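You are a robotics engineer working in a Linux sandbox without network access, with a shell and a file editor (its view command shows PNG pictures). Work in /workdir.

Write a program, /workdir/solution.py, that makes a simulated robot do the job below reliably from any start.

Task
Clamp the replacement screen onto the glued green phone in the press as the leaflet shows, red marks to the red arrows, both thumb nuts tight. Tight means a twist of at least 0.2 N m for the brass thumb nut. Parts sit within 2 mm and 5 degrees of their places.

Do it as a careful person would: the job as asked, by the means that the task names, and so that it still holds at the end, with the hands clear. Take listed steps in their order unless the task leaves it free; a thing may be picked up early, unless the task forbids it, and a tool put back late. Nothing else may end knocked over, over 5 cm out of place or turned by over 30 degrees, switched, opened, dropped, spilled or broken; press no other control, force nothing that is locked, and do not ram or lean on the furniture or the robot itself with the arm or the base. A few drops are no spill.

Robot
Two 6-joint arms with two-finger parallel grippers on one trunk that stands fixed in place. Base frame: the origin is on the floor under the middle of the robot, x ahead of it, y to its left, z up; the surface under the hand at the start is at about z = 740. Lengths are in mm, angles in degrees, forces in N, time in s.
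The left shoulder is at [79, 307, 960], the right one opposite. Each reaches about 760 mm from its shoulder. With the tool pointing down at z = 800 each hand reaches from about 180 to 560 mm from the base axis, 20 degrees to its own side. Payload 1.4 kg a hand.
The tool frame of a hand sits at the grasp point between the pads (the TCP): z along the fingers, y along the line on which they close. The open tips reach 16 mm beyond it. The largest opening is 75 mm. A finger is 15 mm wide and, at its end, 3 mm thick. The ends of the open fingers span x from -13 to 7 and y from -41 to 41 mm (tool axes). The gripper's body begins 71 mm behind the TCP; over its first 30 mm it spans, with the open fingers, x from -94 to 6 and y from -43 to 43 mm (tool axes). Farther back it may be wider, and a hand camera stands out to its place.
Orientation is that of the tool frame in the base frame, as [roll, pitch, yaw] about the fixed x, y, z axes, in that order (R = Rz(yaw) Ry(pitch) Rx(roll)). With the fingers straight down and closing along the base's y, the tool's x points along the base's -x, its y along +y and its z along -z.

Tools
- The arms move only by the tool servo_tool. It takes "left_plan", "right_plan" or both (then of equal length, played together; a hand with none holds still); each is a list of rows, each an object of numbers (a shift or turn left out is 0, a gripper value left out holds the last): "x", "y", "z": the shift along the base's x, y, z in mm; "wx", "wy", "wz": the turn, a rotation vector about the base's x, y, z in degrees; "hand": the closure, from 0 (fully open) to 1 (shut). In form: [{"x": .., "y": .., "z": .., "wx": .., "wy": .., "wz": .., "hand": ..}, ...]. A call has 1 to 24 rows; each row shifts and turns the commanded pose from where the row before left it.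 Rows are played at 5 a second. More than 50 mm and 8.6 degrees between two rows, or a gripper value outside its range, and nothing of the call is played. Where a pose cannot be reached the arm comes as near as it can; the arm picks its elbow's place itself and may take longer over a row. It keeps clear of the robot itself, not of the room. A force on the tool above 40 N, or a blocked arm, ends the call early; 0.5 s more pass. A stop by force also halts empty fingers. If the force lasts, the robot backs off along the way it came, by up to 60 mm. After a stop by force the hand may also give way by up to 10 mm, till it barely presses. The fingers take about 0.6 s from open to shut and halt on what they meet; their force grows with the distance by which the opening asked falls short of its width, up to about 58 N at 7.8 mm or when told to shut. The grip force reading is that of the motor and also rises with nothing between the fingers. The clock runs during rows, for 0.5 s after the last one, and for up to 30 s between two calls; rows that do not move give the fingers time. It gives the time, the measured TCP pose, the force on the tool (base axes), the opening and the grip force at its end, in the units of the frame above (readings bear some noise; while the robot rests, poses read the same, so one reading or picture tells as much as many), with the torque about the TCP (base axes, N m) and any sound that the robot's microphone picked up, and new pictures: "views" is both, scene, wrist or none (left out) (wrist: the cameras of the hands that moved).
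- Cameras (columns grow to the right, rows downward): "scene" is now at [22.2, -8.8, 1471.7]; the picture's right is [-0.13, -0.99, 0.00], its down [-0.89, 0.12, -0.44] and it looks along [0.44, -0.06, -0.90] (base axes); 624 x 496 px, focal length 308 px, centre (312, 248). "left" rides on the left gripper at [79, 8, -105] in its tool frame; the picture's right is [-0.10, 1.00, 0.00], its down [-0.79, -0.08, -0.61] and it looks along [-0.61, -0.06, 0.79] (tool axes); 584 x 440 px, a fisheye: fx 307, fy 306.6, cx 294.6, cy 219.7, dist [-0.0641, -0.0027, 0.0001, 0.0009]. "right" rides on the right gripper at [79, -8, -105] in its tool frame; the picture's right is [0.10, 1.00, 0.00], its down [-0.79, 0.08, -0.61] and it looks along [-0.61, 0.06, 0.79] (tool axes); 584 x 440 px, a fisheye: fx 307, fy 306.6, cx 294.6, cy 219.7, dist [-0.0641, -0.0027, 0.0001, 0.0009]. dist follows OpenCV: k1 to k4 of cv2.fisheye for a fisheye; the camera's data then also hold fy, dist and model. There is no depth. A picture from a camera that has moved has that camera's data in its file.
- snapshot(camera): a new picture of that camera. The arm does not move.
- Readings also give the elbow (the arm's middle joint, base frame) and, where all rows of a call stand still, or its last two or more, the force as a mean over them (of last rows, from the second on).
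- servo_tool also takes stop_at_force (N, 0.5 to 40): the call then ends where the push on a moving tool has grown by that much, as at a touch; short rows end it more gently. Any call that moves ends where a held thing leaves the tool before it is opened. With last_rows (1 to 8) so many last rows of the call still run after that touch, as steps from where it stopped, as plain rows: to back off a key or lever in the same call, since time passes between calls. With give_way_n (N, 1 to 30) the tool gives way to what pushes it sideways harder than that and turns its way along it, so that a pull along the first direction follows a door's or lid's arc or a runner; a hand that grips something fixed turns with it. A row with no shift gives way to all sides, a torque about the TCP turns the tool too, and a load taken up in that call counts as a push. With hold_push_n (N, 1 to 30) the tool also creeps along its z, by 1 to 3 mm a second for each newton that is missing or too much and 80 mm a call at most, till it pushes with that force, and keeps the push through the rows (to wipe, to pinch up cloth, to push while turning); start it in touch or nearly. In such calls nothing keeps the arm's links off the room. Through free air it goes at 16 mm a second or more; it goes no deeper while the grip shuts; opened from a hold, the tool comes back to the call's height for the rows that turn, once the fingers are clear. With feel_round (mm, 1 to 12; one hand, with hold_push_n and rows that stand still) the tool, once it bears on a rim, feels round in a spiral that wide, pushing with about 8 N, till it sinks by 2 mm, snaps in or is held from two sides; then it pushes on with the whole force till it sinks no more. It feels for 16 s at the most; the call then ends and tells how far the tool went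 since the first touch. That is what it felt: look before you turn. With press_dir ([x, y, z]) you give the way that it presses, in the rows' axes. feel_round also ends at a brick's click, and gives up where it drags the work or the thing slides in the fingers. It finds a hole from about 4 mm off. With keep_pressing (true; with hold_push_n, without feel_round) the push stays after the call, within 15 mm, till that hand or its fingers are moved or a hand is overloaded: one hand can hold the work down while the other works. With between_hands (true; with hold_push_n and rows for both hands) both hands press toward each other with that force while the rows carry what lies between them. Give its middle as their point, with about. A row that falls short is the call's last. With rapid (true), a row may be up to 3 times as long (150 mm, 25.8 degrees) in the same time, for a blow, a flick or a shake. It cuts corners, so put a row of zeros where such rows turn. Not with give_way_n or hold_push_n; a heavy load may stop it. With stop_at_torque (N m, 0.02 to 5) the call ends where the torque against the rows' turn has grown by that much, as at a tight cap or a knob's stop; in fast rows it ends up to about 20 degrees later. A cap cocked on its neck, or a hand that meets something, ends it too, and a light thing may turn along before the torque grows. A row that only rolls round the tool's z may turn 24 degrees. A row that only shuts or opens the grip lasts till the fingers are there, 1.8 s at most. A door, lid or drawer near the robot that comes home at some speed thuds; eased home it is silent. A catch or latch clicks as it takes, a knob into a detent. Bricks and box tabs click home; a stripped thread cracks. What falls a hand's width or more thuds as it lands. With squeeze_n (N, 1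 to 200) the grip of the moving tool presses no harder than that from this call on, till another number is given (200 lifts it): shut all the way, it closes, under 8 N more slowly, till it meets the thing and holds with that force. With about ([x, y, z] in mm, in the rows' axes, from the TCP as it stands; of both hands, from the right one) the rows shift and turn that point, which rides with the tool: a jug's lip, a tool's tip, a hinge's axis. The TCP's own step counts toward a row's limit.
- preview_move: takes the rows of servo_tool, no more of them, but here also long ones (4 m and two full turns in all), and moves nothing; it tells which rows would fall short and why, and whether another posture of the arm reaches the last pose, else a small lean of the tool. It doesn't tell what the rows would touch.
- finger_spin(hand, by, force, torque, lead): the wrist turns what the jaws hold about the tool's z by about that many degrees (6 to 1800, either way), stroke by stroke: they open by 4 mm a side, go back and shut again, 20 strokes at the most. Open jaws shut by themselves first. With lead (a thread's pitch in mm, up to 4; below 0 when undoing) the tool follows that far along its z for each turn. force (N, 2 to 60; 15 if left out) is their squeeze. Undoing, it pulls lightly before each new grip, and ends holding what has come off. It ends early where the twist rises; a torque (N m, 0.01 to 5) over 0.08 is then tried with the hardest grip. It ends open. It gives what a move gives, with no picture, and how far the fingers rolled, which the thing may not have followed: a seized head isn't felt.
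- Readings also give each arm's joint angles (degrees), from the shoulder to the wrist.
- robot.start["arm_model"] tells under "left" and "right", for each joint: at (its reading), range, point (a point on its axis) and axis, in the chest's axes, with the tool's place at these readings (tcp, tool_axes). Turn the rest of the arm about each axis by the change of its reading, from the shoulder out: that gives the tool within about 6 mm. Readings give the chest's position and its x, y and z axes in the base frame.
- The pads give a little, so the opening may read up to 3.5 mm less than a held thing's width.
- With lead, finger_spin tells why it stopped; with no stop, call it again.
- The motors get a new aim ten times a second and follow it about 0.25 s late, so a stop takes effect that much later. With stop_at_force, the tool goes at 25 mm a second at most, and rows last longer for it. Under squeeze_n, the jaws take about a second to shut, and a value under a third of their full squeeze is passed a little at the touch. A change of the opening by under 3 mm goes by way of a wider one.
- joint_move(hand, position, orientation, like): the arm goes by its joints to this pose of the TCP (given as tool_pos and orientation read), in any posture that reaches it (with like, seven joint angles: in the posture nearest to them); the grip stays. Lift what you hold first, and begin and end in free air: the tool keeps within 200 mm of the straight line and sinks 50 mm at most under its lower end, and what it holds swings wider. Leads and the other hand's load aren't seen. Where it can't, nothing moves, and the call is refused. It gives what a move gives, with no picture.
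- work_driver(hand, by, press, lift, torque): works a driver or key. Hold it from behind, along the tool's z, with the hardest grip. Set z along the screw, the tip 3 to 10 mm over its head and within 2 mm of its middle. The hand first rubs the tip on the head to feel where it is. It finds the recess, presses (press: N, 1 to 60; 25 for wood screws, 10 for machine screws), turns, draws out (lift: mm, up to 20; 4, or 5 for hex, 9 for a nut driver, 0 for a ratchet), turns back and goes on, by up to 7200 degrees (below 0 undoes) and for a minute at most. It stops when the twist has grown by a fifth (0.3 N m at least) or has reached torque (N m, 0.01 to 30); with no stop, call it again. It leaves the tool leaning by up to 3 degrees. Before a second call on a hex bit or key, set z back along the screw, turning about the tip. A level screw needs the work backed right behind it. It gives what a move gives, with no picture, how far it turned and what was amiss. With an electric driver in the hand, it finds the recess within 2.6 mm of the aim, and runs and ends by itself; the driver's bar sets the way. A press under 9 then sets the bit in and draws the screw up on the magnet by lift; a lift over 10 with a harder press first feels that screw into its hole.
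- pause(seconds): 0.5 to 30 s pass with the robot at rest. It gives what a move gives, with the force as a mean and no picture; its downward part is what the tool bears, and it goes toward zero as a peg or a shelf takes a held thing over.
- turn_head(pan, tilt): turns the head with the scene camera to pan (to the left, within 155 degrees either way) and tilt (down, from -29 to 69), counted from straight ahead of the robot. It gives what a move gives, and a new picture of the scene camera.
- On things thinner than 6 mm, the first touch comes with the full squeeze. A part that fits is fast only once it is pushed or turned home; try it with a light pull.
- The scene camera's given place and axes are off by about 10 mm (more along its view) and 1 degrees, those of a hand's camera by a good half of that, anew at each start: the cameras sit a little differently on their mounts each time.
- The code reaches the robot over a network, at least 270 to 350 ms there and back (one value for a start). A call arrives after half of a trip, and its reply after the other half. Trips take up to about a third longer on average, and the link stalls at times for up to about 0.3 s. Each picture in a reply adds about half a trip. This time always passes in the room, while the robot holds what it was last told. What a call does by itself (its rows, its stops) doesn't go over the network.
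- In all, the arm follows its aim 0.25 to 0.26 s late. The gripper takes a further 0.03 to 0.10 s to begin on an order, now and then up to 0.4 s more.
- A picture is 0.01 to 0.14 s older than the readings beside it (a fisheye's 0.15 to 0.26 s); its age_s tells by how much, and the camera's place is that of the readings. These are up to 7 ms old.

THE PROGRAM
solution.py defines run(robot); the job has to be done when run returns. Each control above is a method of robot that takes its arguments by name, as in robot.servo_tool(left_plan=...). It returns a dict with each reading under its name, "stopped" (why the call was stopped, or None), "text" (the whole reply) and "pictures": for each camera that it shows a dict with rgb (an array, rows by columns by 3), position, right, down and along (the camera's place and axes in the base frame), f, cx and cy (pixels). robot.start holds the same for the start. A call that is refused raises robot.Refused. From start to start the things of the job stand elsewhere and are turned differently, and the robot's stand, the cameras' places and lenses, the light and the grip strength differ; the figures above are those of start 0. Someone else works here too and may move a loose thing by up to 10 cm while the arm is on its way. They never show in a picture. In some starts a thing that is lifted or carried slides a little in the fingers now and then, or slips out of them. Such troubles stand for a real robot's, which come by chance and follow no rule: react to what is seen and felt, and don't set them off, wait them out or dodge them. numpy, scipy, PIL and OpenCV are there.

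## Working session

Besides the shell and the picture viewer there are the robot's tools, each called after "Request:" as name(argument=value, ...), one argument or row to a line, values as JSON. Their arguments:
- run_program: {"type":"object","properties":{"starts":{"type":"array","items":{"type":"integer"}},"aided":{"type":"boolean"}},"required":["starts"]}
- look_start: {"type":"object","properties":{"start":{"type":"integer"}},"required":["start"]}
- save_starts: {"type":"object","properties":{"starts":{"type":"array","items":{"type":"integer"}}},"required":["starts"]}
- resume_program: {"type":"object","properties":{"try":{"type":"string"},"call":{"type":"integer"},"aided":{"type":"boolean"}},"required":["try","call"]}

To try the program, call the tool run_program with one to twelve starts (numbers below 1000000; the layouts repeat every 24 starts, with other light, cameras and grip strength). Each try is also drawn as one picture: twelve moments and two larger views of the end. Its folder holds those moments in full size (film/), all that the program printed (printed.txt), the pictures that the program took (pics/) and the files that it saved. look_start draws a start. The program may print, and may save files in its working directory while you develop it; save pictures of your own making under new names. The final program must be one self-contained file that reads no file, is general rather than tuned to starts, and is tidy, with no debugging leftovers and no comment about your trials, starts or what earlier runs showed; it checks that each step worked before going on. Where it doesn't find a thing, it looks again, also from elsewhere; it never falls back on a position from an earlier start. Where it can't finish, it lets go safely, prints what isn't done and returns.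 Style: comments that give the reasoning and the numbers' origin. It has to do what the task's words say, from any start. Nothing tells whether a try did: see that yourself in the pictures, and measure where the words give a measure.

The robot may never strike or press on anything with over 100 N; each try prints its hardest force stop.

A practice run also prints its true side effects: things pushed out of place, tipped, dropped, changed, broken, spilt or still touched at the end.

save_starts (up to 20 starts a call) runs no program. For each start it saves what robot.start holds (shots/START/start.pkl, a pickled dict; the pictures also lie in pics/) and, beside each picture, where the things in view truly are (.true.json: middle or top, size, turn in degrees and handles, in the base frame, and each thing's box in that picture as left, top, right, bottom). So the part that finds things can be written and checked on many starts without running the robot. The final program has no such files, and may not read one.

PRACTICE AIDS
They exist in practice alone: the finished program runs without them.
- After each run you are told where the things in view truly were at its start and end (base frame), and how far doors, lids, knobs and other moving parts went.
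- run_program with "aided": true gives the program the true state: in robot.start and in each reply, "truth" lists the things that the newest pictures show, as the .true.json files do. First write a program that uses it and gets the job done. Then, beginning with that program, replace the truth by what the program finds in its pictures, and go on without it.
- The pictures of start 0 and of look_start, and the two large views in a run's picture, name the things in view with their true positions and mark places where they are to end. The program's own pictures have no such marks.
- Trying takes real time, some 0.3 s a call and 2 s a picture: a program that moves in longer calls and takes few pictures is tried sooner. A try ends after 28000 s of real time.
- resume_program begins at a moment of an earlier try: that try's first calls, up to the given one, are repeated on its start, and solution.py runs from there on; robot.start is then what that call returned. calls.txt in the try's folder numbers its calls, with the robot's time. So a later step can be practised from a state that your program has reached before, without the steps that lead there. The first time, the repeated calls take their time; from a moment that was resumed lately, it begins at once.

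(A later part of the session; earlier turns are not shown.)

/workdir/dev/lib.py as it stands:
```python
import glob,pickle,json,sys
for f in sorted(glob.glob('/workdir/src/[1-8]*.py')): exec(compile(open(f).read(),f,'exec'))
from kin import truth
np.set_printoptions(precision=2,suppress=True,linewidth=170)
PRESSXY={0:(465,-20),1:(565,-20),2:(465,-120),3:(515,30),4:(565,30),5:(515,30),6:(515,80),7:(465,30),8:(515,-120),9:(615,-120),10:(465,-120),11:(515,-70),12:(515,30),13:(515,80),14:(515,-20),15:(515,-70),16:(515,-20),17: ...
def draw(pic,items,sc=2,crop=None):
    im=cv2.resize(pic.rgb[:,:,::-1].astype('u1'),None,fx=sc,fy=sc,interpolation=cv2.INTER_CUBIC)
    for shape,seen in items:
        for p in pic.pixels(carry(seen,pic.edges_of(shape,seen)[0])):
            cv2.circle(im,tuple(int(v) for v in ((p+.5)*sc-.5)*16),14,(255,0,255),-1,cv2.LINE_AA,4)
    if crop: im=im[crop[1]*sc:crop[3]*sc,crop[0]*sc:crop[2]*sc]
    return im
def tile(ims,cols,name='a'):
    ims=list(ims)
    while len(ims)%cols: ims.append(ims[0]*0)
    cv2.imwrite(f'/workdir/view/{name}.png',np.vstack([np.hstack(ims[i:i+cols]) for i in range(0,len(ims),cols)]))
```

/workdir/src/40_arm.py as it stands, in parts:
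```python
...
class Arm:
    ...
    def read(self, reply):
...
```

```bash
cd /workdir && ls dev runs | head -120; cat dev/build.sh dev/tb.sh dev/st.py dev/sub.py; cat dev/dbg.py dev/e20.py
```

```text
dev:
a1.py
a10.py
a11.py
a12.py
a13.py
a14.py
a15.py
a16.py
a17.py
a18.py
a19.py
a2.py
a20.py
a21.py
a22.py
a23.py
a24.py
a25.py
a26.py
a27.py
a28.py
a29.py
a3.py
a30.py
a31.py
a4.py
a5.py
a6.py
a7.py
a8.py
a9.py
ba.py
base.py
build.sh
dbg.py
e1.py
e10.py
e11.py
e12.py
e13.py
e14.py
e2.py
e20.py
e21.py
e22.py
e23.py
e24.py
e3.py
e4.py
e5.py
e6.py
e7.py
e8.py
e9.py
ed1.py
ed2.py
ed3.py
ed4.py
ed5.py
ed6.py
fake.py
k1.py
k2.py
k3.py
kin.py
l2.sh
lg.sh
lib.py
mkstate.py
mont.py
ov.py
p30.py
p31.py
p32.py
p33.py
p34.py
p35.py
p36.py
p37.py
p38.py
p39.py
p40.py
p41.py
press0.pkl
show.py
st.py
sub.py
surveys.pkl
tb.sh
vis0.py
vis1.py

runs:
002_start1
004_start0
005_start0
006_start0
007_start0
008_start0
008_start3
009_start1
009_start9
010_start0
010_start7
011_start0
012_start0
013_start0
014_start0
015_start0
016_start24
016_start25
016_start26
016_start27
016_start28
016_start29
016_start30
016_start31
016_start32
016_start33
#!/bin/bash
# build.sh [state.pkl] : dev build
cd /workdir
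(for f in src/[1-8]*.py; do cat $f; echo; done; cat dev/dbg.py; [ -n "$1" ] && python dev/mkstate.py $1; cat dev/${2:-e20}.py) > solution.py
python -m py_compile solution.py && python -m pyflakes solution.py 2>/dev/null | head
#!/bin/bash
# tb.sh RUN pattern before [nth] [after]: log lines before the nth match
f=$(ls -d /workdir/runs/$1)/log.txt
n=$(grep -n -- "$2" $f | sed -n "${4:-1}p" | cut -d: -f1)
a=$((n-$3)); [ $a -lt 1 ] && a=1
sed -n "${a},$((n+${5:-0}))p" $f | grep -v "^Looking" | sed 's/ off \[.*//; s/score [0-9.]* //; s/ at \[[^]]*\]//; s/  */ /g; s/array//g; s/\[ /[/g' | { if [ -n "$T" ]; then cat; else grep -v TRUTH; fi; } | cut -c1-${W:-200}
import sys,re,glob
for d in sorted(glob.glob(f'/workdir/runs/{sys.argv[1]}')):
    out=[];cur=None
    for l in open(d+'/log.txt'):
        if l.startswith('== place_part'): out.append(re.findall(r"'(\w+)'",l)[1][:3]+':')
        elif l.startswith('== put_nut_on'): out.append('nut:')
        elif l.startswith('== slide_') or l.startswith('== put_back') or l.startswith('== shelve'): out.append(l.split()[1].replace('slide_','~'))
        elif l.startswith('misfit'): out[-1]+='.'
        elif l.startswith('lowered'): out[-1]+='L'
        elif l.startswith('rest'): out[-1]+='(%d'%round(float(l.split()[1]))
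        elif l.startswith('hop'): out[-1]+=',%d)'%round(float(l.split()[1]))
        elif l.startswith('TROUBLE'): out.append('SLIP' if 'left the tool' in l else 'T'+l.split()[2])
    print(d.split('start')[1],re.sub(r'\.{4,}',lambda m:'[%d]'%len(m.group()),' '.join(out)))
def sub(f,a,b):
    f='/workdir/'+f;s=open(f).read();assert s.count(a)==1,(f,a,s.count(a));open(f,'w').write(s.replace(a,b))
def cut(f,a,b,new):
    f='/workdir/'+f;s=open(f).read();i=s.index(a);k=s.index(b,i+1) if b else len(s);open(f,'w').write(s[:i]+new+s[k:])
# ---- development hooks
import pickle
np.set_printoptions(precision=2,suppress=True,linewidth=170)
_ORDER=[];_LOG=[];_N=[0]
def _note(self,arm,picture,shape,guess,fit,score):
    print(f'  see#{picture.n} {arm.name[0]} {shape.name} score {score:.2f} share {fit.share:.2f} hits {fit.hits:.0f} at',to_step(arm.camera@fit.seen),'vs guess',to_step(inv(guess)@arm.camera@fit.seen),'off',arm.offsets)
    _LOG.append(dict(n=picture.n,arm=arm.name,shape=shape.name,seen=fit.seen,info=fit.information,joints=arm.joints,mount=arm.mount,opening=arm.opening,guess=guess,camera=arm.camera,share=fit.share))
    pickle.dump(_LOG,open('log.pkl','wb'))
Job.note=_note
_pic=Body.picture
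def _picture(self,camera):
    p=_pic(self,camera);p.n=_N[0];return p
Body.picture=_picture
class Spy:
    def __init__(s,r):
        s._r=r;s.last={};s.start=r.start;s.Refused=r.Refused
        if not {'left','right'}<=set(r.start.get('pictures') or {}):
            s.start=s.pause(seconds=.5);s.start['pictures']={c:s.snapshot(camera=c)['pictures'][c] for c in ('left','right')}
    def __getattr__(s,k):
        f=getattr(s._r,k)
        def g(**kw):
            _N[0]+=1;r=f(**kw);s.last={**getattr(s,'last',{}),**r}
            if r.get('pictures'): _ORDER.extend([_N[0]]*len(r['pictures']));pickle.dump(_ORDER,open('order.pkl','wb'))
            extra=[l for l in r.get('text','').split('\n') if l and not l.startswith(('left_','right_','clock','chest','head pan')) and 'joints allow' not in l]
            if k!='snapshot' and (extra or r.get('stopped')): print(f'  !call {_N[0]} {k}',r.get('stopped'),extra)
            return r
        return g
_settle=Body.settle
def _st(self,arm,tool,*a,**k):
    n=_N[0];_settle(self,arm,tool,*a,**k)
    print(f'  settle in {_N[0]-n} calls, to call {_N[0]}',np.r_[arm.tips[:3,3]-carry(tool,FINGERTIP),to_step(arm.tool@inv(tool))[3:]])
Body.settle=_st
def tr(j,tag=''):
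    T=j.robot.last.get('truth') or []
    if T: print('  TRUTH',tag,'; '.join('%s %s %d t%d'%(t['name'].split()[-1] if 'board' not in t['name'] else t['name'][:5],','.join('%d'%v for v in t['centre']),t['yaw'],t['tilt']) for t in T if 'leaflet' not in t['name']))
def save(j,name):
    pickle.dump(dict(arms=[(a.belief,a.doubt,a.mount,a.anchor) for a in j.arms],places={k.name:v for k,v in j.places.items()},stack={k.name:v for k,v in j.stack.items()},pulled={k.name:v for k,v in j.pulled.items()},nuts=j.nuts,on_stud={a.name:v for a,v in j.on_stud.items()},home=j.home,friction={a.name:v for a,v in j.friction.items()},clamped=j.clamped,loads=[(a.load and a.load.name,a.held,a.taken_at) for a in j.arms]),open(name+'.pkl','wb'))
def restore(j,S):
    SH={v.name:v for v in globals().values() if isinstance(v,Shape)}
    for a,s in zip(j.arms,S['arms']): a.belief,a.doubt,a.mount,a.anchor=s;j.retake_aim(a)
    for k in ('places','stack','pulled'): setattr(j,k,{SH[n]:v for n,v in S[k].items()})
    j.friction.update({getattr(j,n):v for n,v in S.get('friction',{}).items()});j.clamped=S.get('clamped',False)
    for a,s in zip(j.arms,S.get('loads',[])): a.load,a.held,a.taken_at=SH.get(s[0]),s[1],s[2]
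    j.nuts,j.home=S['nuts'],S['home'];j.on_stud={getattr(j,n):S['on_stud'][n] for n in S['on_stud']}
def _wrap(name):
    f=getattr(Job,name)
    def g(self,*a,**k):
        print('==',name,[getattr(x,'name',None) or (x[:3,3].round().tolist() if hasattr(x,'shape') and x.shape==(4,4) else x) for x in a],'call',_N[0],'t',getattr(self.robot,'last',{}).get('clock'))
        if name in ('lay','put_nut_on','clamp','tidy_up','free_hands') and self.home is not None: save(self,'s%d'%_N[0])
        try: return f(self,*a,**k)
        finally: tr(self,name)
    setattr(Job,name,g)
for _k in ('orient','survey','slide_press','slide_board','shelve_nut','pick_nut','pick_part','place_part','inspect','put_nut_on','spin_nut','tighten_nut','tidy_up','set_down','put_back','lay','clamp','free_hands'): _wrap(_k)
def logged(body):
    def run(robot):
        import sys,traceback
        out=sys.stdout;sys.stdout=open('log.txt','w',buffering=1);msg='ok'
        try: body(Spy(robot))
        except Exception as e: traceback.print_exc(file=sys.stdout);msg='FAIL '+repr(e)[:200]
        sys.stdout=out;print(msg)
    return run
_run=run
_work=Job.work
def _w(self):
    import traceback,sys
    if 'STATE' in globals() and self.home is None: restore(self,STATE)
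    try: _work(self)
    except Trouble as t: print('TROUBLE call',_N[0],t,'|',' '.join(f.name for f in traceback.extract_tb(sys.exc_info()[2]) if len(f.name)>2));_TR.append(str(t));self.setbacks+=10*(_TR.count(str(t))>=3);raise
Job.work=_w;_TR=[]
def run(robot):
    def body(r):
        _run(r);r.snapshot(camera='scene');print('END',r.last['clock'],'calls',_N[0])
    logged(body)(robot)
    print(_TR,[l for l in open('log.txt') if l.startswith(('The screen is','Not done','END'))])
```

```bash
cd /workdir && cat dev/fake.py dev/a31.py dev/ov.py; python3 dev/st.py '039*'
```

```text
# smoke test of the code paths with a crude stand-in (no pictures): catches typos before a long run
import sys;sys.path.insert(0,'/workdir/dev')
from a31 import *
import lib,time
d,L=load_run('035_start0');j=load(d,8)
def play(**o):
    for a in j.arms:
        for r in a.rows:
            if 'hand' in r: a.opening=75*(1-r['hand'])
        if a.rows: a.joints=a.goal=np.clip(a.joints,a.aim-LAG_UP,a.aim-LAG_DOWN)+np.random.randn(6)*.03
        a.rows=[]
j.play=play;j.picture=lambda c:None;Arm.grips=lambda s,w:True
j.see=lambda arm,p,shape,guess,*a,**k:Fit(inv(arm.camera)@guess,np.eye(6)*10,100,100)
j.survey=lambda:None;j.retake_aim=lambda a:None
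def bear(arm,**o): arm.joints=arm.goal=arm.aim=arm.solve(over(arm.tool,-9 if o else -5))[0]
j.bear_down=bear
t=time.time()
j.places[PHONE]=shift(60,-150)@j.places[PHONE]@turn('x',12);j.put_back(j.left,PHONE);print('put',time.time()-t)
j.setbacks=1
try: j.work()
except Trouble as e: print(e)
j.tidy_up();print(time.time()-t)
import sys,re;sys.path.insert(0,'dev')
from ov import *
S0=pickle.load(open('shots/0/start.pkl','rb'))
class R: start=S0
class J(Job):
    def note(s,arm,picture,shape,guess,fit,sc): print('    ',shape.name,'%.2f %d'%(fit.share,fit.hits),to_step(inv(guess)@arm.camera@fit.seen))
def load(d,n):
    c=max(int(re.findall(r's(\d+)\.pkl',f)[0]) for f in glob.glob(d+'/s*.pkl') if int(re.findall(r's(\d+)\.pkl',f)[0])<n)
    S=pickle.load(open(f'{d}/s{c}.pkl','rb'));j=J(R)
    for a,s in zip(j.arms,S['arms']): a.belief,a.doubt,a.mount,a.anchor=s
    for k in ('places','stack','pulled'): setattr(j,k,{SH[n]:v for n,v in S[k].items()})
    j.nuts,j.home=S['nuts'],S['home'];j.on_stud={getattr(j,n):S['on_stud'][n] for n in S['on_stud']}
    return j
if __name__=='__main__':
  for run in sys.argv[1:]:
    d,L=load_run(run);lines=open(d+'/log.txt').read().split('\n');seen=set()
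    for i,l in enumerate(lines):
        if l.startswith('== survey'):
            n=int(l.split()[4])+1
            if n<8: continue
            j=load(d,n);key=(len(j.stack),len(j.on_stud))
            if key in seen: continue
            seen.add(key)
            m=j.find_things(load_pic(d,L,n))
            print(run,n,key,m and m.name,to_step(j.places[PRESS])[[0,1,5]],[x[:3,3].round() for x in j.nuts],re.findall(r'(?:base|nut) [^;]*',lines[i+1]))
            for e in [e for e in L if e['n']>n][:2]:
                arm=getattr(j,e['arm']);arm.joints=e['joints'];arm.opening=e['opening'];arm.anchor=np.eye(4);arm.anchor=e['camera']@inv(arm.camera)
                try: j.see_press(arm,load_pic(d,L,e['n']),85)
                except Trouble as t: print('     FAIL')
# usage: ov.py run scale cols crop|- overlay(0/1) n n n
import sys,os
sys.path.insert(0,'/workdir/dev')
from lib import *
def load_run(run):
    d=glob.glob(f'/workdir/runs/{run}')[0];L=pickle.load(open(d+'/log.pkl','rb'))
    return d,L
def load_pic(d,L,n):
    if os.path.exists(f'{d}/p{n}.pkl'): return Picture(pickle.load(open(f'{d}/p{n}.pkl','rb')))
    if os.path.exists(f'{d}/order.pkl'):
        order=pickle.load(open(f'{d}/order.pkl','rb'));files=[f for f in sorted(glob.glob(d+'/pics/*.png'),key=lambda f:int(os.path.basename(f).split('_')[0])) if '/000_' not in f]
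        f=files[order.index(n)-len(order)]
    else:
        ns=sorted({e['n'] for e in L});files=[f for f in sorted(glob.glob(d+'/pics/*.png')) if '/000_' not in f and 'scene' not in f][2:]
        f=files[ns.index(n)]
    j=json.load(open(f[:-3]+'json'));j['rgb']=cv2.imread(f)[:,:,::-1]
    return Picture(j)
SH={v.name:v for v in list(globals().values()) if isinstance(v,Shape)}
if __name__=='__main__':
    d,L=load_run(sys.argv[1]);sc=int(sys.argv[2]);crop=None if sys.argv[4]=='-' else list(map(int,sys.argv[4].split(',')))
    ims=[]
    for n in map(int,sys.argv[6:]):
        p=load_pic(d,L,n)
        im=np.ascontiguousarray(draw(p,[(SH[e['shape']],e['seen']) for e in L if e['n']==n and sys.argv[5]=='1' and e['shape'] in SH],sc,crop));cv2.putText(im,str(n),(3,16),0,.6,(0,255,0),2);ims.append(im)
    H=max(i.shape[0] for i in ims);W=max(i.shape[1] for i in ims)
    tile([cv2.copyMakeBorder(i,0,H-i.shape[0],0,W-i.shape[1],0) for i in ims],int(sys.argv[3]))
1 ~press pho:...L scr:[15] pad: SLIP pad:[4] shelve_nut shelve_nut ~board pla:[6]L nut:(8,8) nut:(-4,1)(1,5)(0,5)(0,5)(0,0)(-1,10) ~press T564 ~board SLIP ~board SLIP ~board T613 ~board T625 ~board T637
10 ~press pho:...L[4]L[4]L[10]L[6]L scr:[8] pad:[10] pla:[4]L nut: T205 nut:(3,-1)(-1,0)(0,5)(0,-1)(0,8) nut: shelve_nut(9,9) ~press
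11 ~press pho:...L[14]L scr:[8] pad:[10] pla:..L nut:(10,9) nut: shelve_nut(-2,1)(0,5)(0,8) ~press
12 ~press pho: SLIP pho: SLIP pho:[8]L[6]L[4]L...L..L..L[5] T139 pho:[6]L scr:[10] pad:[30] T289 pad:[30] T375 pad:[30] T463
2 shelve_nut SLIP ~press pho:[30] T130 pho:[30] T217 pho:[30] T305
3 ~press pho: SLIP pho:[5]L ~board scr:.. pad:[30] T177 pad:[30] T265 pad:[30] T347
38 ~press pho:[9]L scr: SLIP scr:[8] pad:[30] T190 pad:[30] T276 pad: SLIP pad:[4] ~board pla: SLIP pla: SLIP pla:...L nut:(0,-1)(8,8) nut:(-3,5)(1,8) ~press T721 ~press T744 ~press T765 ~press T785
41 ~press pho:[4]L...L ~board scr:[4] pad:[5] T126 put_back T139 put_back T153 put_back T167 put_back T181
5 ~press pho:.L[11]L scr:[4] pad:[10] shelve_nut T139 shelve_nut shelve_nut ~board pla:[10]L[5]L[5]L nut:(0,0)(9,9) nut:(-3,5)(1,4)(-1,5)(1,4)(0,0)(-1,5)(0,10) ~press T544 ~board
6 shelve_nut ~press pho:...L[4]L scr:[4] pad:[30] T164 pad:[14] ~board pla:[11]L nut:(-2,0)(9,9) nut: shelve_nut(-2,5)(0,5)(0,9)(0,5)(0,4)(-1,5)(7,6) T397 nut:(-2,5)(0,10) ~press T645 ~press SLIP ~press ~board
8 ~press pho:[15]L..L[11]L scr: SLIP put_back T137 put_back scr: SLIP scr:[4] pad:[30] T272 pad:[8] pla: SLIP put_back pla:[8]L nut: SLIP nut:(4,-1)(-2,15)(2,-1)(-1,0)(1,-1)(0,-1)(-1,0) T470 nut:(1,0)(0,0)(0,-1)(0,0)(0,0)(1,-1)(0,-1) T549 nut:(4,-1)(-1,-1)(1,-1)(0,0)(0,0)(0,0)(0,-1) T620
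9 shelve_nut ~press pho:[4]L[6]L put_back scr:[5] pad:[6] T157 put_back pad:[6] ~board pla:[7]L nut:(-1,-1)(0,-1)(0,-1)(0,5)(0,-1)(9,8) nut:(0,0)(0,7) ~press T556 T561 T565
```

```bash
cd /workdir && grep -E "^(misfit|lowered|RESULT|== place)" runs/039_start10/log.txt | sed 's/  */ /g; s/\[ /[/g' | cut -c1-190 | head -70
```

```text
== place_part ['left', 'phone'] call 36 t 80.7
misfit [0.9 -1.07 3.33 -0.07 -0.17 -0.36] [3.11 -2.63 -3.12 0.09 -0.29 -1.03] [1.9 -1.6 0.9] [0.36 0.31 0.08 -0.1 0.28 0.31]
misfit [-0.95 -0.01 3.05 0.28 0.22 0.09] [-3.17 0.42 -3.03 0.31 0.14 0.25] [0.5 0.1 -2.3] [0.27 -1.51 -0.02 -0.13 -0.38 -0.36]
misfit [1.43 1.4 8.86 0.8 -0.57 0.1 ] [-0.25 0.42 0.64 0.24 -0.18 0.26] [-1.3 1.6 -1.5] [0.24 -1.13 -0.77 0.25 0.38 -0.35]
lowered [0.24 0.43 2.89 0.3 -0.17 0.29] 3.2129092899956784 [-0.8 1.7 0.8]
misfit [-1.18 -0.78 4.65 -0.25 0.28 -0.05] [-3.49 -2.3 -2.2 -0.27 0.29 -0.13] [-3. 3.7 -0.6] [0.13 0.28 -0.24 -0.25 0.35 0.26]
misfit [0.21 -0.28 4.87 -0.14 -0.06 0.18] [-0.48 -1.23 -2. -0.18 0. 0.42] [-2.3 1.4 -1.4] [0.09 -1.36 -0.32 -0.12 0.23 -0.2 ]
misfit [0.33 0.07 5.19 -0.11 -0.08 0.01] [-1.5 -0.75 -1.52 -0.15 0. 0.03] [-0.4 0.6 -0.9] [0.17 -1.61 -0.32 -0.1 0.24 0.42]
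misfit [2.04 1.71 8.65 0.19 -0.41 -0.19] [0.88 0.97 0.59 -0.09 -0.04 -0.4 ] [-0.6 0.2 -1.9] [0.07 -1.53 -0.25 -0.14 0.24 0.22]
lowered [0.38 0.35 3.14 -0.34 0.02 -0.19] 3.327895730426506 [-1.5 1.4 1.3]
misfit [-0.67 -0.41 3.36 -0.23 -0.11 -0.07] [-0.99 -0.57 -3.09 0.02 -0.12 -0.14] [0. -0.5 0. ] [0.12 0.21 0.21 -0.12 -0.43 -0.32]
misfit [-1.08 -0.53 3.61 -0.15 -0.01 0.05] [-3.35 -1.07 -2.53 -0.02 -0. 0.11] [-2. 2.1 -1.2] [0.06 -1.42 -0.33 -0.25 -0.35 -0.22]
misfit [-0.86 -0.39 4.18 -0.14 -0.1 0.24] [-2.91 -1.01 -2.2 -0.1 -0.03 0.45] [0.7 -0.6 -1.9] [0.13 -1.63 -0.64 -0.31 0.52 -0.01]
misfit [1.66 0.69 8.69 0.3 -0.79 0.09] [0.33 -0.89 0.53 -0.2 -0.41 0.17] [0. 0.2 -3.1] [0.03 -1.43 -0.69 -0.21 0.35 0.34]
lowered [1. 0.23 3.11 -0.29 -0.54 -0.09] 3.804149014974686 [-0.4 0.4 0.6]
misfit [-0.79 -0.42 2.98 0.07 0.19 0.21] [-1.22 -0.34 -3.22 0.16 0.22 0.37] [2.4 -2. 0.2] [-0.03 0.31 -0.03 0.56 -0.25 -0.13]
misfit [-0.19 -0.7 3.01 -0.09 0.04 -0.29] [-0.74 -0.88 -3.03 0.01 -0.01 -0.5 ] [-0.5 -0.4 -2.2] [-0.07 -1.51 -0.1 0.55 0.27 0.25]
misfit [0.99 -0.04 8.13 0.16 -0.23 0.12] [-0.8 -1.92 0.24 -0.08 0.14 0.19] [1.4 -1.3 -1. ] [-0.05 -1.45 -0.29 0.37 0.27 -0.04]
misfit [2.89 1.92 9.63 0.77 -0.87 0.2 ] [2.26 0.76 1.02 0.29 -0.28 0.31] [1.5 -1.3 -1.5] [-0.07 -1.34 -0.28 -0.06 -0.34 -0.04]
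misfit [-0.44 -0.91 6.23 0.33 -0.09 -0.06] [-2.99 -2.51 -0.71 0.14 0.15 -0.09] [4.6 -3.7 -2.5] [-0.21 -1.24 -0.01 -0.05 -0.51 0.24]
misfit [1.05 1.25 6.34 0.6 -0.08 -0.05] [1.86 1.12 -1.59 0.36 0.19 -0.08] [-2.4 2.5 -0.7] [0. 0.4 -0.29 -0.18 -0.25 0.35]
misfit [-0.16 0.2 4.76 0.45 0.07 -0.01] [-0.88 -0.08 -2.03 0.36 0.21 -0.02] [2.9 -2.8 -1.6] [-0.05 -1.36 0.23 -0.01 -0.23 0.34]
misfit [-1.07 -0.97 4.91 0.33 0.09 -0.19] [-2.44 -1.77 -1.85 0.18 0.17 -0.26] [2.6 -3.8 -2.1] [-0.02 -1.42 -0.25 0.09 0.33 0.31]
misfit [-0.13 -0.78 6.84 0.28 -0.02 0.08] [-1.48 -2.11 -0.71 0.06 0.2 0.12] [0.3 -0.2 -1.7] [-0.07 -1.43 -0.44 -0.18 0.24 -0.31]
misfit [1.4 0.66 9.09 0.67 -0.35 -0.1 ] [0.08 -0.82 0.66 0.15 0.09 -0.14] [-0.2 0.3 -0.5] [-0.08 -1.4 -0.44 -0.21 0.25 0.47]
lowered [0.29 -0.38 2.61 0.08 -0.28 -0.37] 2.944415360525549 [-0.8 1.2 1.8]
misfit [-1.44 -1.38 3.55 -0.14 0.13 -0.05] [-1.49 -1.62 -3.04 -0.04 0.16 -0.06] [0.9 -2. -0.3] [0.14 0.28 -0.53 0.19 -0.24 -0.31]
misfit [0.01 0.1 6.17 0.08 -0.09 0.04] [-1.42 -0.68 -0.94 -0.07 0.15 0.05] [1.2 0.2 -2.6] [0.02 -1.28 -0.35 -0.11 -0.33 -0.31]
misfit [2.68 2.42 9.9 0.79 -0.79 0.08] [0.94 1.11 1.41 0.19 -0.24 0.1 ] [2.1 -2.9 -1.4] [0.05 -1.07 -0.29 0.04 -0.31 -0.32]
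misfit [-2.47 -1.85 4.85 -0.08 0.18 0.09] [-3.08 -2.47 -2.18 -0.1 0.3 0.11] [-2.3 1.2 -1.5] [0.04 -0.85 -0.97 0.36 -0.14 -0.22]
misfit [1.85 2. 12.57 0.7 -0.67 0.23] [-0.57 -0.19 2.97 0.01 -0. 0.27] [0.3 -0.8 -1.3] [0.05 -0.55 -0.21 -0.06 -0.21 -0.13]
misfit [0.84 1.46 9.44 0.58 -0.41 -0.01] [-0.06 0.16 0.59 0.15 0.1 -0.01] [-2.3 1.9 0.1] [0.12 0.82 -0.3 0.21 -0.13 0.27]
lowered [-0.63 0.19 2.25 0.04 0.12 -0. ] 2.3910147434830376 [1.2 -1.5 -0.7]
RESULT phone [-0.31 0.11 0.64 0.14 -0.29 0.02]
== place_part ['left', 'screen'] call 118 t 204.7
misfit [-1.16 -2.41 3.87 -0.3 0.39 -0.16] [-2.18 -4.88 -2.01 -0.15 0.38 -0.32] [0.2 -1.5 0.6] [0.33 0.52 0.26 -0.44 -0.23 -0.34]
misfit [-1.93 -1.36 3.91 -0.03 0.58 0.21] [-3.77 -2.63 -1.9 0.02 0.61 0.4 ] [-1.8 1.9 0. ] [0.3 0.35 -0.37 -0.6 -0.36 -0.19]
misfit [1.53 1.95 6.67 0.45 -0.03 0.23] [2.83 3.58 -0.08 0.42 0.01 0.43] [-0.9 0.4 -0.6] [0.28 0.38 -0.26 -0.4 -0.35 -0.19]
misfit [-0.76 0.15 6.81 -0.1 0.39 -0.07] [-1.39 0.25 0.01 -0.04 0.3 -0.12] [0.4 -0.8 -0.3] [0.23 0.4 -0.26 0.15 0.24 0.16]
misfit [-0.81 0.2 6.71 -0.15 0.41 -0.07] [-1.3 0.29 -0.11 -0.06 0.34 -0.11] [-0.1 0.4 -0.3] [0.27 0.37 -0.25 0.14 0.59 0.16]
misfit [-0.96 -1.05 5.15 -0.37 0.31 -0.07] [-1.9 -1.7 -0.97 -0.31 0.28 -0.12] [1.5 -1.6 0.1] [0.24 0.27 -0.32 0.14 0.5 0.17]
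misfit [-1. -1.02 5.14 -0.39 0.3 -0.07] [-1.77 -1.61 -1.04 -0.32 0.28 -0.11] [-1.5 1.7 -0.8] [0.22 0.18 -0.45 0.07 0.48 0.17]
misfit [0.43 0.32 7.39 -0.23 0.07 -0.08] [0.78 0.46 0.33 -0.14 0.02 -0.13] [-0.5 0.8 -0.7] [0.21 0.19 -0.3 -0.03 0.48 0.16]
RESULT screen [-0.33 0.57 -0.03 0.02 -0.05 0.44]
== place_part ['right', 'pad'] call 147 t 249.7
misfit [0.61 -2.85 1.02 0.2 -0.42 0.13] [1.56 -5.51 -1.88 -0.13 -0.15 0.26] [-0.2 -0.4 0.9] [0.2 0.61 -0.06 -0.05 -0.3 -0.4 ]
misfit [0.78 -2.33 1.12 0.23 -0.54 0.17] [2.7 -4.39 -1.39 0.11 -0.44 0.33] [0.2 -0.1 -1.1] [0.2 -1.29 -0.1 -0.56 0.27 -0.4 ]
misfit [-0.01 -1.56 2.06 0.57 -0.37 0.17] [0.93 -2.75 -0.85 0.31 -0.31 0.31] [0.4 0.7 -1.3] [0.18 -1.42 -0.12 -0.86 0.29 -0.4 ]
misfit [-1.71 1.3 6.59 1.59 0.08 0.19] [-2.75 2.39 1.89 1.15 0.06 0.33] [-0.7 -0.8 -1.4] [0.19 -1.15 -0.13 -0.55 0.29 -0.45]
misfit [-2.92 1.24 4.04 1.36 0.25 0.24] [-5.77 2.18 -0.38 0.9 0.37 0.41] [-1.9 -1.1 0.6] [-0.22 0.73 -0.15 -0.14 -0.36 -0.35]
misfit [0.18 -1.14 2.55 0.39 -0.03 0.08] [0.15 -1.8 -1.07 0.1 0.04 0.14] [-2.5 -1.4 -0.2] [-0.26 0.57 -0.15 0.12 -0.18 -0.25]
misfit [1.75 -0.55 2.94 0.37 -0.11 -0.1 ] [3.51 -0.83 -0.35 0.25 -0.07 -0.16] [2.6 1. -1.7] [-0.05 -1.14 -0.15 0.07 0.34 -0.24]
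misfit [-0.01 0.69 4.58 0.77 0.39 0.09] [0.48 1.19 0.61 0.46 0.57 0.14] [2.1 0.9 -1.4] [-0.03 -0.89 -0.15 -0.38 -0.34 -0.14]
misfit [-0.67 0.41 4.37 0.4 0.7 0.41] [-1.66 0.63 -0.15 0.18 0.77 0.61] [-2.3 -1.8 -0.3] [0.01 0.67 -0.16 -0.39 -0.25 0.05]
misfit [0.02 0.12 4.04 0.48 0.47 0.12] [-0.28 0.25 -0.16 0.21 0.48 0.18] [-1. -1.1 0.1] [-0.04 0.64 -0.16 0.36 0.43 0.53]
RESULT pad [-0.63 0.13 -1.2 0.1 0.14 0.04]
== place_part ['right', 'plate'] call 181 t 299.3
misfit [-0.07 -0.72 25.27 0.03 0.11 0.04] [0.12 -2.79 -1.72 0.06 0.03 0.07] [-0.5 -0.7 -1.1] [0.25 0.37 0.25 -0.58 0.6 -0.2 ]
misfit [0.07 -0.59 25.3 0.3 -0.04 0.06] [1.5 -2.66 -1.28 0.14 -0.14 0.12] [1. 0. -2.3] [0.22 -1.29 0.21 -0.78 0.64 -0.19]
misfit [-0.15 0.3 25.39 -0.16 0.1 0.12] [0.86 -1.63 -1.25 0.14 -0.09 0.22] [0.6 0.2 -2.1] [0.23 -1.54 0.18 -0.83 0.64 -0.19]
misfit [-1.01 1.43 25.82 0.08 0.2 0.17] [-0.12 0.39 -0.85 0.12 0.09 0.31] [1.4 0.9 -3.3] [0.2 -1.7 0.18 -0.55 0.65 -0.19]
lowered [0.42 -0.51 17.28 0.6 -0.59 0.04] 18.295205040232904 [0. -0.6 -0.7]
RESULT plate [0.09 -0.01 0.94 -0.14 0.18 -0.08]
```

```bash
cd /workdir && T=1 W=260 dev/tb.sh 039_start1 "== tidy_up" 1 1 75
```

```text
 TRUTH clamp phone 463,-19,758 -90 t0; screen 463,-18,760 -90 t0; pad 463,-19,764 -91 t0; plate 462,-19,771 -91 t0; nut 463,59,783 -112 t0; nut 462,-97,783 77 t0; base 462,-19,765 -91 t0; grey 529,304,746 -70 t0; black 492,-328,747 -100 t0
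== tidy_up [] call 538 t 1110.6
== slide_press [[548.0, -21.0, 754.0]] call 538 t 1110.6
 see#541 l press share 0.61 hits 162 vs guess [1.37 0.69 0.98 0.55 -0.37 -1.89]
 see#541 l press share 0.57 hits 62 vs guess [-0.3 -0.92 0.61 1.68 -0.72 -0.24]
 see#542 r press share 0.57 hits 142 vs guess [-2.29 -0.19 -3.05 -0.21 0.34 1.91]
 see#542 r press share 0.68 hits 72 vs guess [-0.4 -0.46 -1.35 -1.56 -0.93 -0.87]
 settle in 7 calls, to call 549 [-7.95 2.93 -5.11 1.94 2.66 -0.36]
 settle in 1 calls, to call 550 [-1.62 -0.14 0.7 -0.08 0.18 -0.07]
drag [80.38 1.81] [9. 0.2] [1.62 -0.13] [([-8.3, 3.8, 4.2]), ([-6.3, -2.1, -0.5])] [-1, 1]
drag [80.38 1.81] [17.99 0.42] [2.76 0.02] [([-4.9, 1.7, 4.9]), ([-6.5, 0.6, -0.3])] [0, 1]
drag [80.38 1.81] [26.99 0.63] [7.29 0.05] [([-15.1, 7.5, 3.8]), ([-3.6, -0.2, -0.1])] [0, 1]
drag [80.38 1.81] [35.99 0.85] [24.8 -3.28] [([-16.7, 9.1, 7.4]), ([-10.8, -4.8, 3. ])] [-1, 0]
drag [80.38 1.81] [44.95 1.67] [42.66 -4.24] [([-13.4, 8. , 5. ]), ([-6.9, -4. , 0.9])] [-1, 0]
drag [80.38 1.81] [53.84 3.09] [51.2 -3.85] [([-12.8, 5.1, 3.6]), ([-8.3, -4.8, 1.4])] [-2, 1]
drag [80.38 1.81] [62.67 4.81] [59.62 -4.01] [([-5.5, 4.5, -3.6]), ([-10.8, -5.8, 2.7])] [-1, 1]
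drag [80.38 1.81] [71.34 7.24] [68.66 -3. ] [([-14.9, 7.6, 2.3]), ([-6.5, -3.1, 4.7])] [-2, 1]
drag [80.38 1.81] [78.37 10.12] [78.68 -0.69] [([-5. , 0.5, 1.7]), ([-8.6, -4.4, 3.4])] [-2, 1]
 see#563 l press share 0.67 hits 196 vs guess [0.16 -2.48 0.72 0.06 -0.08 -9.76]
 see#563 l press share 0.62 hits 65 vs guess [-0.35 -0.87 0.72 1.16 -0.37 -0.07]
 see#564 r press share 0.53 hits 145 vs guess [1.51 1.42 3.26 -0.41 -0.3 0.67]
 TRUTH slide_press phone 538,-22,758 -99 t0; screen 539,-22,760 -99 t0; pad 538,-23,764 -99 t0; plate 538,-23,771 -99 t0; nut 551,54,783 -112 t0; nut 525,-100,783 77 t0; base 538,-23,765 -99 t0; black 492,-328,747 -100 t0; grey 529,304,746 -70 t0
 TRUTH tidy_up phone 538,-22,758 -99 t0; screen 539,-22,760 -99 t0; pad 538,-23,764 -99 t0; plate 538,-23,771 -99 t0; nut 551,54,783 -112 t0; nut 525,-100,783 77 t0; base 538,-23,765 -99 t0; black 492,-328,747 -100 t0; grey 529,304,746 -70 t0
TROUBLE call 564 the press is not where it was expected | work tidy_up slide_press see_press see
== free_hands [] call 564 t 1153.3
 TRUTH free_hands phone 538,-22,758 -99 t0; screen 539,-22,760 -99 t0; pad 538,-23,764 -99 t0; plate 538,-23,771 -99 t0; nut 551,54,783 -112 t0; nut 525,-100,783 77 t0; black 492,-328,747 -100 t0; grey 529,304,746 -70 t0
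== orient [] call 565 t 1162.4
== survey [] call 565 t 1162.4
 TRUTH survey phone 538,-22,758 -99 t0; screen 539,-22,760 -99 t0; pad 538,-23,764 -99 t0; plate 538,-23,771 -99 t0; nut 551,54,783 -112 t0; nut 525,-100,783 77 t0; black 492,-328,747 -100 t0; grey 529,304,746 -70 t0
 see#568 l press share 0.64 hits 166 vs guess [4.64 4.31 -1.28 0.02 0.07 -0.52]
 see#568 l press share 0.65 hits 66 vs guess [0.82 0.06 -1.27 -0.23 0.16 -0.21]
 see#569 r press share 0.60 hits 178 vs guess [6.45 2.34 0.65 -0.64 0.13 1.45]
 see#569 r press share 0.72 hits 100 vs guess [3.49 -2.18 3.79 -1.25 -1.29 -1.05]
 TRUTH orient phone 538,-22,758 -99 t0; screen 539,-22,760 -99 t0; pad 538,-23,764 -99 t0; plate 538,-23,771 -99 t0; nut 551,54,783 -112 t0; nut 525,-100,783 77 t0; base 538,-23,765 -99 t0; black 492,-328,747 -100 t0; grey 529,304,746 -70 t0
== tidy_up [] call 569 t 1169.5
== slide_board ['black board', [87.0, -7.0, 0.0]] call 569 t 1169.5
 see#571 r black board share 0.74 hits 66 vs guess [-3.82 -2.37 -0.7 0.64 -0.82 -0.85]
 settle in 7 calls, to call 578 [-1.59 0.23 -0.51 0.37 -0.17 -0.15]
drag [86.64 -6.94] [8.97 -0.72] [0.62 -1.13] [([-4. , 1. , -1.4])] [0]
drag [86.64 -6.94] [17.95 -1.33] [13.7 -2.37] [([-4.9, -0.7, -1. ])] [0]
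drag [86.64 -6.94] [26.93 -1.89] [20.19 -3.56] [([-5.3, 0.7, -0.1])] [1]
drag [86.64 -6.94] [35.92 -2.34] [30.79 -4.52] [([-5.9, 0.5, 0.1])] [1]
 !call 584 servo_tool stopped in row 1 (right hand): the held thing left the tool; the commanded pose is now the measured one ['stopped in row 1 (right hand): the held thing left the tool; the commanded pose is now the measured one']
 !call 585 joint_move stopped (right hand): the held thing left the tool; the commanded pose is now the measured one ['stopped (right hand): the held thing left the tool; the commanded pose is now the measured one']
 TRUTH slide_board phone 538,-22,758 -99 t0; screen 539,-22,760 -99 t0; pad 538,-23,764 -99 t0; plate 538,-23,771 -99 t0; nut 551,54,783 -112 t0; nut 525,-100,783 77 t0; black 527,-336,747 -100 t0; grey 529,304,746 -70 t0; base 538,-23,765 -99 t0; carton 910,-
 TRUTH tidy_up phone 538,-22,758 -99 t0; screen 539,-22,760 -99 t0; pad 538,-23,764 -99 t0; plate 538,-23,771 -99 t0; nut 551,54,783 -112 t0; nut 525,-100,783 77 t0; black 527,-336,747 -100 t0; grey 529,304,746 -70 t0; base 538,-23,765 -99 t0; carton 910,-550,
TROUBLE call 585 a move ended early (stopped in row 1 (right hand): the held thing left the tool; the commanded pose is now the measured one) | work tidy_up slide_board drag play
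== free_hands [] call 585 t 1199.3
 TRUTH free_hands phone 538,-22,758 -99 t0; screen 539,-22,760 -99 t0; pad 538,-23,764 -99 t0; plate 538,-23,771 -99 t0; nut 551,54,783 -112 t0; nut 525,-100,783 77 t0; grey 529,304,746 -70 t0; black 527,-336,747 -100 t0
== orient [] call 586 t 1204.3
== survey [] call 586 t 1204.3
 TRUTH survey phone 538,-22,758 -99 t0; screen 539,-22,760 -99 t0; pad 538,-23,764 -99 t0; plate 538,-23,771 -99 t0; nut 551,54,783 -112 t0; nut 525,-100,783 77 t0; grey 529,304,746 -70 t0; black 527,-336,747 -100 t0
 see#589 l press share 0.62 hits 174 vs guess [-3.5 1.68 -0.8 0.17 -0.11 -0.43]
 see#589 l press share 0.60 hits 69 vs guess [0.47 -0.38 -0.7 0.05 -0.09 -0.27]
 see#590 r press share 0.58 hits 168 vs guess [-3.59 0.22 1.53 -1.27 -0.48 0.93]
 see#590 r press share 0.68 hits 91 vs guess [1.53 -1.36 1.9 -0.87 -0.93 -0.47]
 TRUTH orient phone 538,-22,758 -99 t0; screen 539,-22,760 -99 t0; pad 538,-23,764 -99 t0; plate 538,-23,771 -99 t0; nut 551,54,783 -112 t0; nut 525,-100,783 77 t0; base 538,-23,765 -99 t0; black 527,-336,747 -100 t0; grey 529,304,746 -70 t0
== tidy_up [] call 590 t 1211.5
== slide_board ['black board', [87.0, -7.0, 0.0]] call 590 t 1211.5
 see#592 r black board share 0.61 hits 61 vs guess [2.46 32.22 -0.76 0.65 -1.07 -0.01]
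 settle in 4 calls, to call 596 [-1.04 0.26 -0.74 0.35 0.24 0.07]
drag [86.64 -6.94] [8.97 -0.72] [1.08 0.1 ] [([-4.1, 0.2, -1.5])] [0]
 !call 599 servo_tool stopped in row 1 (right hand): the held thing left the tool; the commanded pose is now the measured one ['stopped in row 1 (right hand): the held thing left the tool; the commanded pose is now the measured one']
 TRUTH slide_board phone 538,-22,758 -99 t0; screen 539,-22,760 -99 t0; pad 538,-23,764 -99 t0; plate 538,-23,771 -99 t0; nut 551,54,783 -112 t0; nut 525,-100,783 77 t0; black 528,-337,747 -99 t0; grey 529,304,746 -70 t0; base 538,-23,765 -99 t0; carton 910,-5
 TRUTH tidy_up phone 538,-22,758 -99 t0; screen 539,-22,760 -99 t0; pad 538,-23,764 -99 t0; plate 538,-23,771 -99 t0; nut 551,54,783 -112 t0; nut 525,-100,783 77 t0; black 528,-337,747 -99 t0; grey 529,304,746 -70 t0; base 538,-23,765 -99 t0; carton 910,-550,7
TROUBLE call 600 a move ended early (stopped in row 1 (right hand): the held thing left the tool; the commanded pose is now the measured one) | work tidy_up slide_board drag play
== free_hands [] call 600 t 1235.1
 TRUTH free_hands phone 538,-22,758 -99 t0; screen 539,-22,760 -99 t0; pad 538,-23,764 -99 t0; plate 538,-23,771 -99 t0; nut 551,54,783 -112 t0; nut 525,-100,783 77 t0; grey 529,304,746 -70 t0; black 528,-337,747 -99 t0
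== orient [] call 601 t 1239.9
== survey [] call 601 t 1239.9
 TRUTH survey phone 538,-22,758 -99 t0; screen 539,-22,760 -99 t0; pad 538,-23,764 -99 t0; plate 538,-23,771 -99 t0; nut 551,54,783 -112 t0; nut 525,-100,783 77 t0; grey 529,304,746 -70 t0; black 528,-337,747 -99 t0
 see#604 l press share 0.64 hits 178 vs guess [-2.44 0.97 0.29 -0.2 -0.1 -0.47]
 see#604 l press share 0.64 hits 73 vs guess [0.46 -0.34 -0.37 0.53 -0.42 -0.23]
 see#605 r press share 0.63 hits 170 vs guess [-7.9 3.04 -3.98 0.88 0.46 1.48]
```

```bash
cd /workdir && for s in 1 5 6 10 11 38 9; do echo "--- $s"; grep -E "turns [0-9]" runs/039_start$s/log.txt | tail -4 | cut -c1-220; grep -E "TRUTH (clamp|tidy_up)" runs/039_start$s/log.txt | sed -n '1p;$p' | grep -oE "(nut|base) [^;]*" | tr '\n' ';'; echo; done; ls runs/039_start1 | head -30; cat runs/039_start1/printed.txt | head
```

```text
--- 1
 6:0.46/3.2 turns 6.17 right [-1.3 -2.9 -1.1] 26.2
 6:0.30/1.9 12:0.36/1.9 18:0.36/2.1 24:0.23/1.3 30:0.28/1.6 36:0.42/2.2 turns 6.25 left [-3.7  2.4  2.3] 25.7
 6:0.37/3.5 12:0.57/3.8 turns 6.20 right [-3.6 -2.2 -0.5] 26.4
 6:0.38/2.0 12:0.55/3.0 turns 6.28 left [-3.6  0.8  3.2] 25.8
nut 463,59,783 -112 t0;nut 462,-97,783 77 t0;base 462,-19,765 -91 t0;nut 551,54,783 -112 t0;nut 525,-100,783 77 t0;base 538,-23,765 -99 t0;
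--- 5
 6:0.02/1.0 12:0.03/0.7 24:0.02/0.7 36:0.04/0.8 48:0.02/0.9 60:0.02/1.0 72:0.13/1.7 84:0.18/1.6 90:0.19/1.9 turns 6.15 right [-1.6 -1.3  1. ] 26.0
 6:0.01/1.0 12:0.08/0.9 24:0.01/0.8 36:0.10/1.5 48:0.10/1.3 60:0.16/1.6 72:0.20/2.1 84:0.40/3.1 90:0.43/3.5 turns 6.15 left [ 0.6 -0.5  2.5] 25.7
 6:0.43/3.7 turns 6.17 right [-2.  -2.6 -0.5] 25.9
 6:0.34/2.8 12:0.44/3.4 turns 6.18 left [-4.1  1.9  0.5] 26.2
nut 460,-60,783 -67 t0;nut 461,96,783 -9 t0;base 460,18,765 -90 t0;nut 489,-53,783 -66 t0;nut 487,103,783 -8 t0;
--- 6
 6:0.34/3.1 12:0.45/4.1 turns 6.18 right [-2.1 -2.9  0.4] 26.3
 6:0.26/2.4 12:0.36/3.7 18:0.41/4.2 24:0.49/4.4 turns 6.22 left [-2.9 -0.3  0.9] 26.3
 6:0.54/4.2 turns 6.20 right [-3.4 -4.9 -1.5] 26.0
 6:0.21/2.5 12:0.46/4.3 turns 6.25 left [-4.4 -0.8  2. ] 26.0
nut 442,124,783 -135 t0;nut 443,-32,783 -39 t0;base 443,46,765 -89 t0;nut 488,149,783 -134 t0;nut 492,-7,783 -37 t0;
--- 10
 6:0.01/0.0 12:0.00/0.2 24:0.01/0.1 36:0.01/0.5 48:0.05/0.5 60:0.06/1.0 72:0.14/1.3 84:0.22/2.0 90:0.31/2.7 turns 6.15 right [-3.6 -1.7 -0.6] 26.1
 6:0.05/1.2 12:0.05/1.3 24:0.04/1.1 36:0.06/1.6 48:0.14/1.4 60:0.14/1.9 72:0.27/2.6 78:0.33/2.9 84:0.36/3.5 90:0.46/3.9 turns 6.15 left [0.5 1.7 1.4] 26.1
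 6:0.37/3.0 12:0.47/3.7 turns 6.18 right [-0.8 -2.   0.8] 26.1
 6:0.43/3.3 turns 6.17 left [-4.2  2.1  0.6] 26.2
nut 410,-152,783 13 t0;nut 407,4,783 44 t0;base 409,-74,765 -89 t0;nut 452,-183,783 13 t0;nut 451,-27,783 43 t0;base 451,-105,765 -90 t0;
--- 11
 6:0.11/0.4 12:0.07/0.5 24:0.00/1.1 36:0.08/0.8 48:0.07/1.0 60:0.12/0.9 72:0.27/1.8 78:0.30/2.0 84:0.24/2.1 90:0.41/2.7 turns 6.15 left [-6.2  3.3  0.3] 26.0
 6:0.33/3.7 12:0.34/3.2 18:0.25/2.3 24:0.47/3.9 turns 6.22 right [-1.4 -1.2 -1.1] 25.5
 6:0.24/2.9 12:0.38/3.4 18:0.46/3.5 turns 6.20 left [-3.5 -0.4 -0.9] 26.5
 6:0.43/3.7 turns 6.23 right [-2.1 -1.7 -0.4] 26.4
nut 449,-119,783 -158 t0;nut 446,37,783 -80 t0;base 447,-41,765 -89 t0;nut 489,-138,783 -160 t0;nut 492,18,783 -82 t0;
--- 38
 6:0.36/2.9 12:0.40/3.3 18:0.40/3.7 24:0.47/4.3 turns 6.22 left [-1.8  0.5  2. ] 26.4
 6:0.39/3.5 12:0.39/2.5 18:0.26/1.9 24:0.20/2.1 36:0.49/3.9 turns 6.27 right [-3.  -1.9  0.1] 25.9
 6:0.11/1.8 12:0.31/2.9 18:0.55/4.6 turns 6.27 left [-3.5  1.8  1.8] 25.7
 6:0.41/3.3 12:0.50/3.7 turns 6.30 right [-1.8 -2.8  0.1] 26.1
nut 465,-91,783 -16 t0;nut 465,65,783 155 t0;base 465,-13,765 -90 t0;nut 494,-95,783 -16 t0;nut 495,61,783 154 t0;base 495,-17,765 -90 t0;
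--- 9
 6:0.02/0.8 12:0.00/1.0 24:0.01/1.3 36:0.01/0.7 48:0.01/1.1 60:-0.01/0.9 72:0.11/1.4 84:0.18/1.9 90:0.24/2.4 turns 6.15 right [1.3 1.3 2.1] 25.6
 6:0.02/1.0 12:0.04/1.0 24:0.04/0.9 36:0.08/1.1 48:0.04/1.5 60:0.12/1.7 72:0.24/2.3 78:0.24/2.8 84:0.31/3.4 90:0.39/3.5 turns 6.15 left [0.1 0.  0.9] 26.0
 6:0.33/2.9 12:0.40/3.9 18:0.49/4.5 turns 6.20 right [ 0.7 -1.   0.6] 25.6
 6:0.38/3.3 12:0.55/3.9 turns 6.18 left [ 0.8 -1.2  0.8] 26.0
nut 441,-123,783 0 t0;nut 435,33,783 -20 t0;base 438,-45,765 -88 t0;nut 593,-187,783 -2 t0;nut 595,-31,783 -23 t0;base 594,-109,765 -91 t0;
calls.txt
film
film.png
log.pkl
log.txt
order.pkl
pics
printed.txt
s100.pkl
s115.pkl
s120.pkl
s140.pkl
s219.pkl
s241.pkl
s309.pkl
s538.pkl
s55.pkl
s564.pkl
s569.pkl
s585.pkl
s590.pkl
s600.pkl
s605.pkl
s613.pkl
s618.pkl
s625.pkl
s630.pkl
s637.pkl
s7.pkl
solution.py
ok
['a move ended early (stopped in row 13 (right hand): the held thing left the tool; the commanded pose is now the measured one)', 'the press is not where it was expected', 'a move ended early (stopped in row 1 (right hand): the held thing left the tool; the commanded pose is now the measured one)', 'a move ended early (stopped in row 1 (right hand): the held thing left the tool; the commanded pose is now the measured one)', 'the fingers have missed the rib of the black board', 'the fingers have missed the rib of the black board', 'the fingers have missed the rib of the black board'] ['Not done: the press or a board is not back in its place.\n', 'END 1339.7 calls 639\n']
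```

```bash
cd /workdir && python3 - <<'E'
import glob,re
for f in sorted(glob.glob('runs/0[1-3]*/log.txt')):
    L=open(f).read().split('\n')
    for i,l in enumerate(L):
        if l.startswith('TROUBLE') and 'left the tool' in l:
            what=[x for x in L[:i] if x.startswith(('== pick_','== slide'))]
            if not what: continue
            what=what[-1]
            name='nut' if 'pick_nut' in what else (re.findall(r"'(\w+)'",what)+['',''])[1]
            t=next((x for x in L[i:] if 'TRUTH survey' in x),'')
            b=next((x for x in L[:i][::-1] if 'TRUTH pick' in x),'')
            row=re.findall(r'row (\d+)',l)
            if name: print(f[5:-8],l.split()[2],'row',row,re.findall(name+r' [^;]*',b),'->',re.findall(name+r' [^;]*',t))
E
```

```text
035_start0 156 row ['17'] ['plate 494,-264,757 -68 t0'] -> ['plate 503,-158,758 -77 t10']
035_start0 169 row ['13'] ['plate 503,-158,758 -78 t10'] -> ['plate 493,-116,764 -85 t9']
035_start1 147 row ['18'] ['nut phone 467,-9,758 -89 t0', 'nut 399,-198,748 -81 t0', 'nut 382,-411,747 89 t0'] -> ['nut 494,-315,753 -132 t0', 'nut 382,-411,747 89 t0']
035_start10 38 row ['8'] ['phone 435,142,757 -86 t0'] -> ['phone 434,142,757 -85 t0']
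035_start12 145 row ['14'] ['plate 536,-254,757 -89 t0'] -> ['plate 397,0,754 -90 t22']
035_start2 170 row ['13'] ['nut phone 405,-69,758 -87 t0', 'nut 307,-428,754 73 t0', 'nut 585,-456,747 -159 t0'] -> ['nut 307,-428,753 74 t0', 'nut 585,-456,747 -159 t0']
035_start4 50 row ['19'] ['phone 445,310,757 -75 t0'] -> ['phone 496,51,762 -101 t4']
035_start8 86 row ['14'] ['screen 540,173,755 -125 t0'] -> ['screen 500,49,750 -65 t10']
039_start1 115 row ['13'] ['pad 571,-335,756 -100 t0'] -> ['pad 556,-208,748 -96 t5']
039_start12 38 row ['15'] ['phone 512,316,757 -118 t0'] -> ['phone 486,124,753 -53 t9']
039_start12 52 row ['13'] ['phone 485,124,753 -53 t9'] -> ['phone 482,123,753 -52 t9']
039_start2 18 row ['17'] ['nut phone 450,147,757 -79 t0', 'nut 369,-32,748 142 t1', 'nut 585,-456,747 -159 t0'] -> ['nut 372,-227,747 101 t180', 'nut 585,-456,747 -159 t0']
039_start3 36 row ['19'] ['phone 517,293,757 -72 t0'] -> ['phone 446,12,762 -77 t5']
039_start38 74 row ['11'] ['screen 535,252,755 -110 t0'] -> ['screen 551,148,747 -107 t0']
039_start38 302 row ['14'] ['pad 524,-328,756 -99 t0'] -> ['pad 533,-277,755 -95 t6']
039_start38 354 row ['11'] ['plate 568,-337,757 -100 t0'] -> ['plate 564,-336,757 -100 t0']
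039_start38 373 row ['12'] ['plate 565,-336,757 -100 t0'] -> ['plate 564,-337,757 -99 t0']
039_start8 126 row ['16'] ['screen 539,173,754 -125 t0'] -> ['screen 435,-22,777 -92 t15']
039_start8 168 row ['10'] ['screen 529,165,754 -123 t0'] -> ['screen 537,159,754 -126 t0']
039_start8 326 row ['18'] ['plate 537,-430,757 -82 t0'] -> ['plate 494,-149,752 -96 t17']
039_start8 394 row ['11'] ['nut phone 423,-41,758 -86 t0', 'nut 336,-90,748 -74 t0', 'nut 632,-384,747 -91 t0'] -> ['nut 302,-57,747 147 t180', 'nut 632,-384,747 -91 t0']
```

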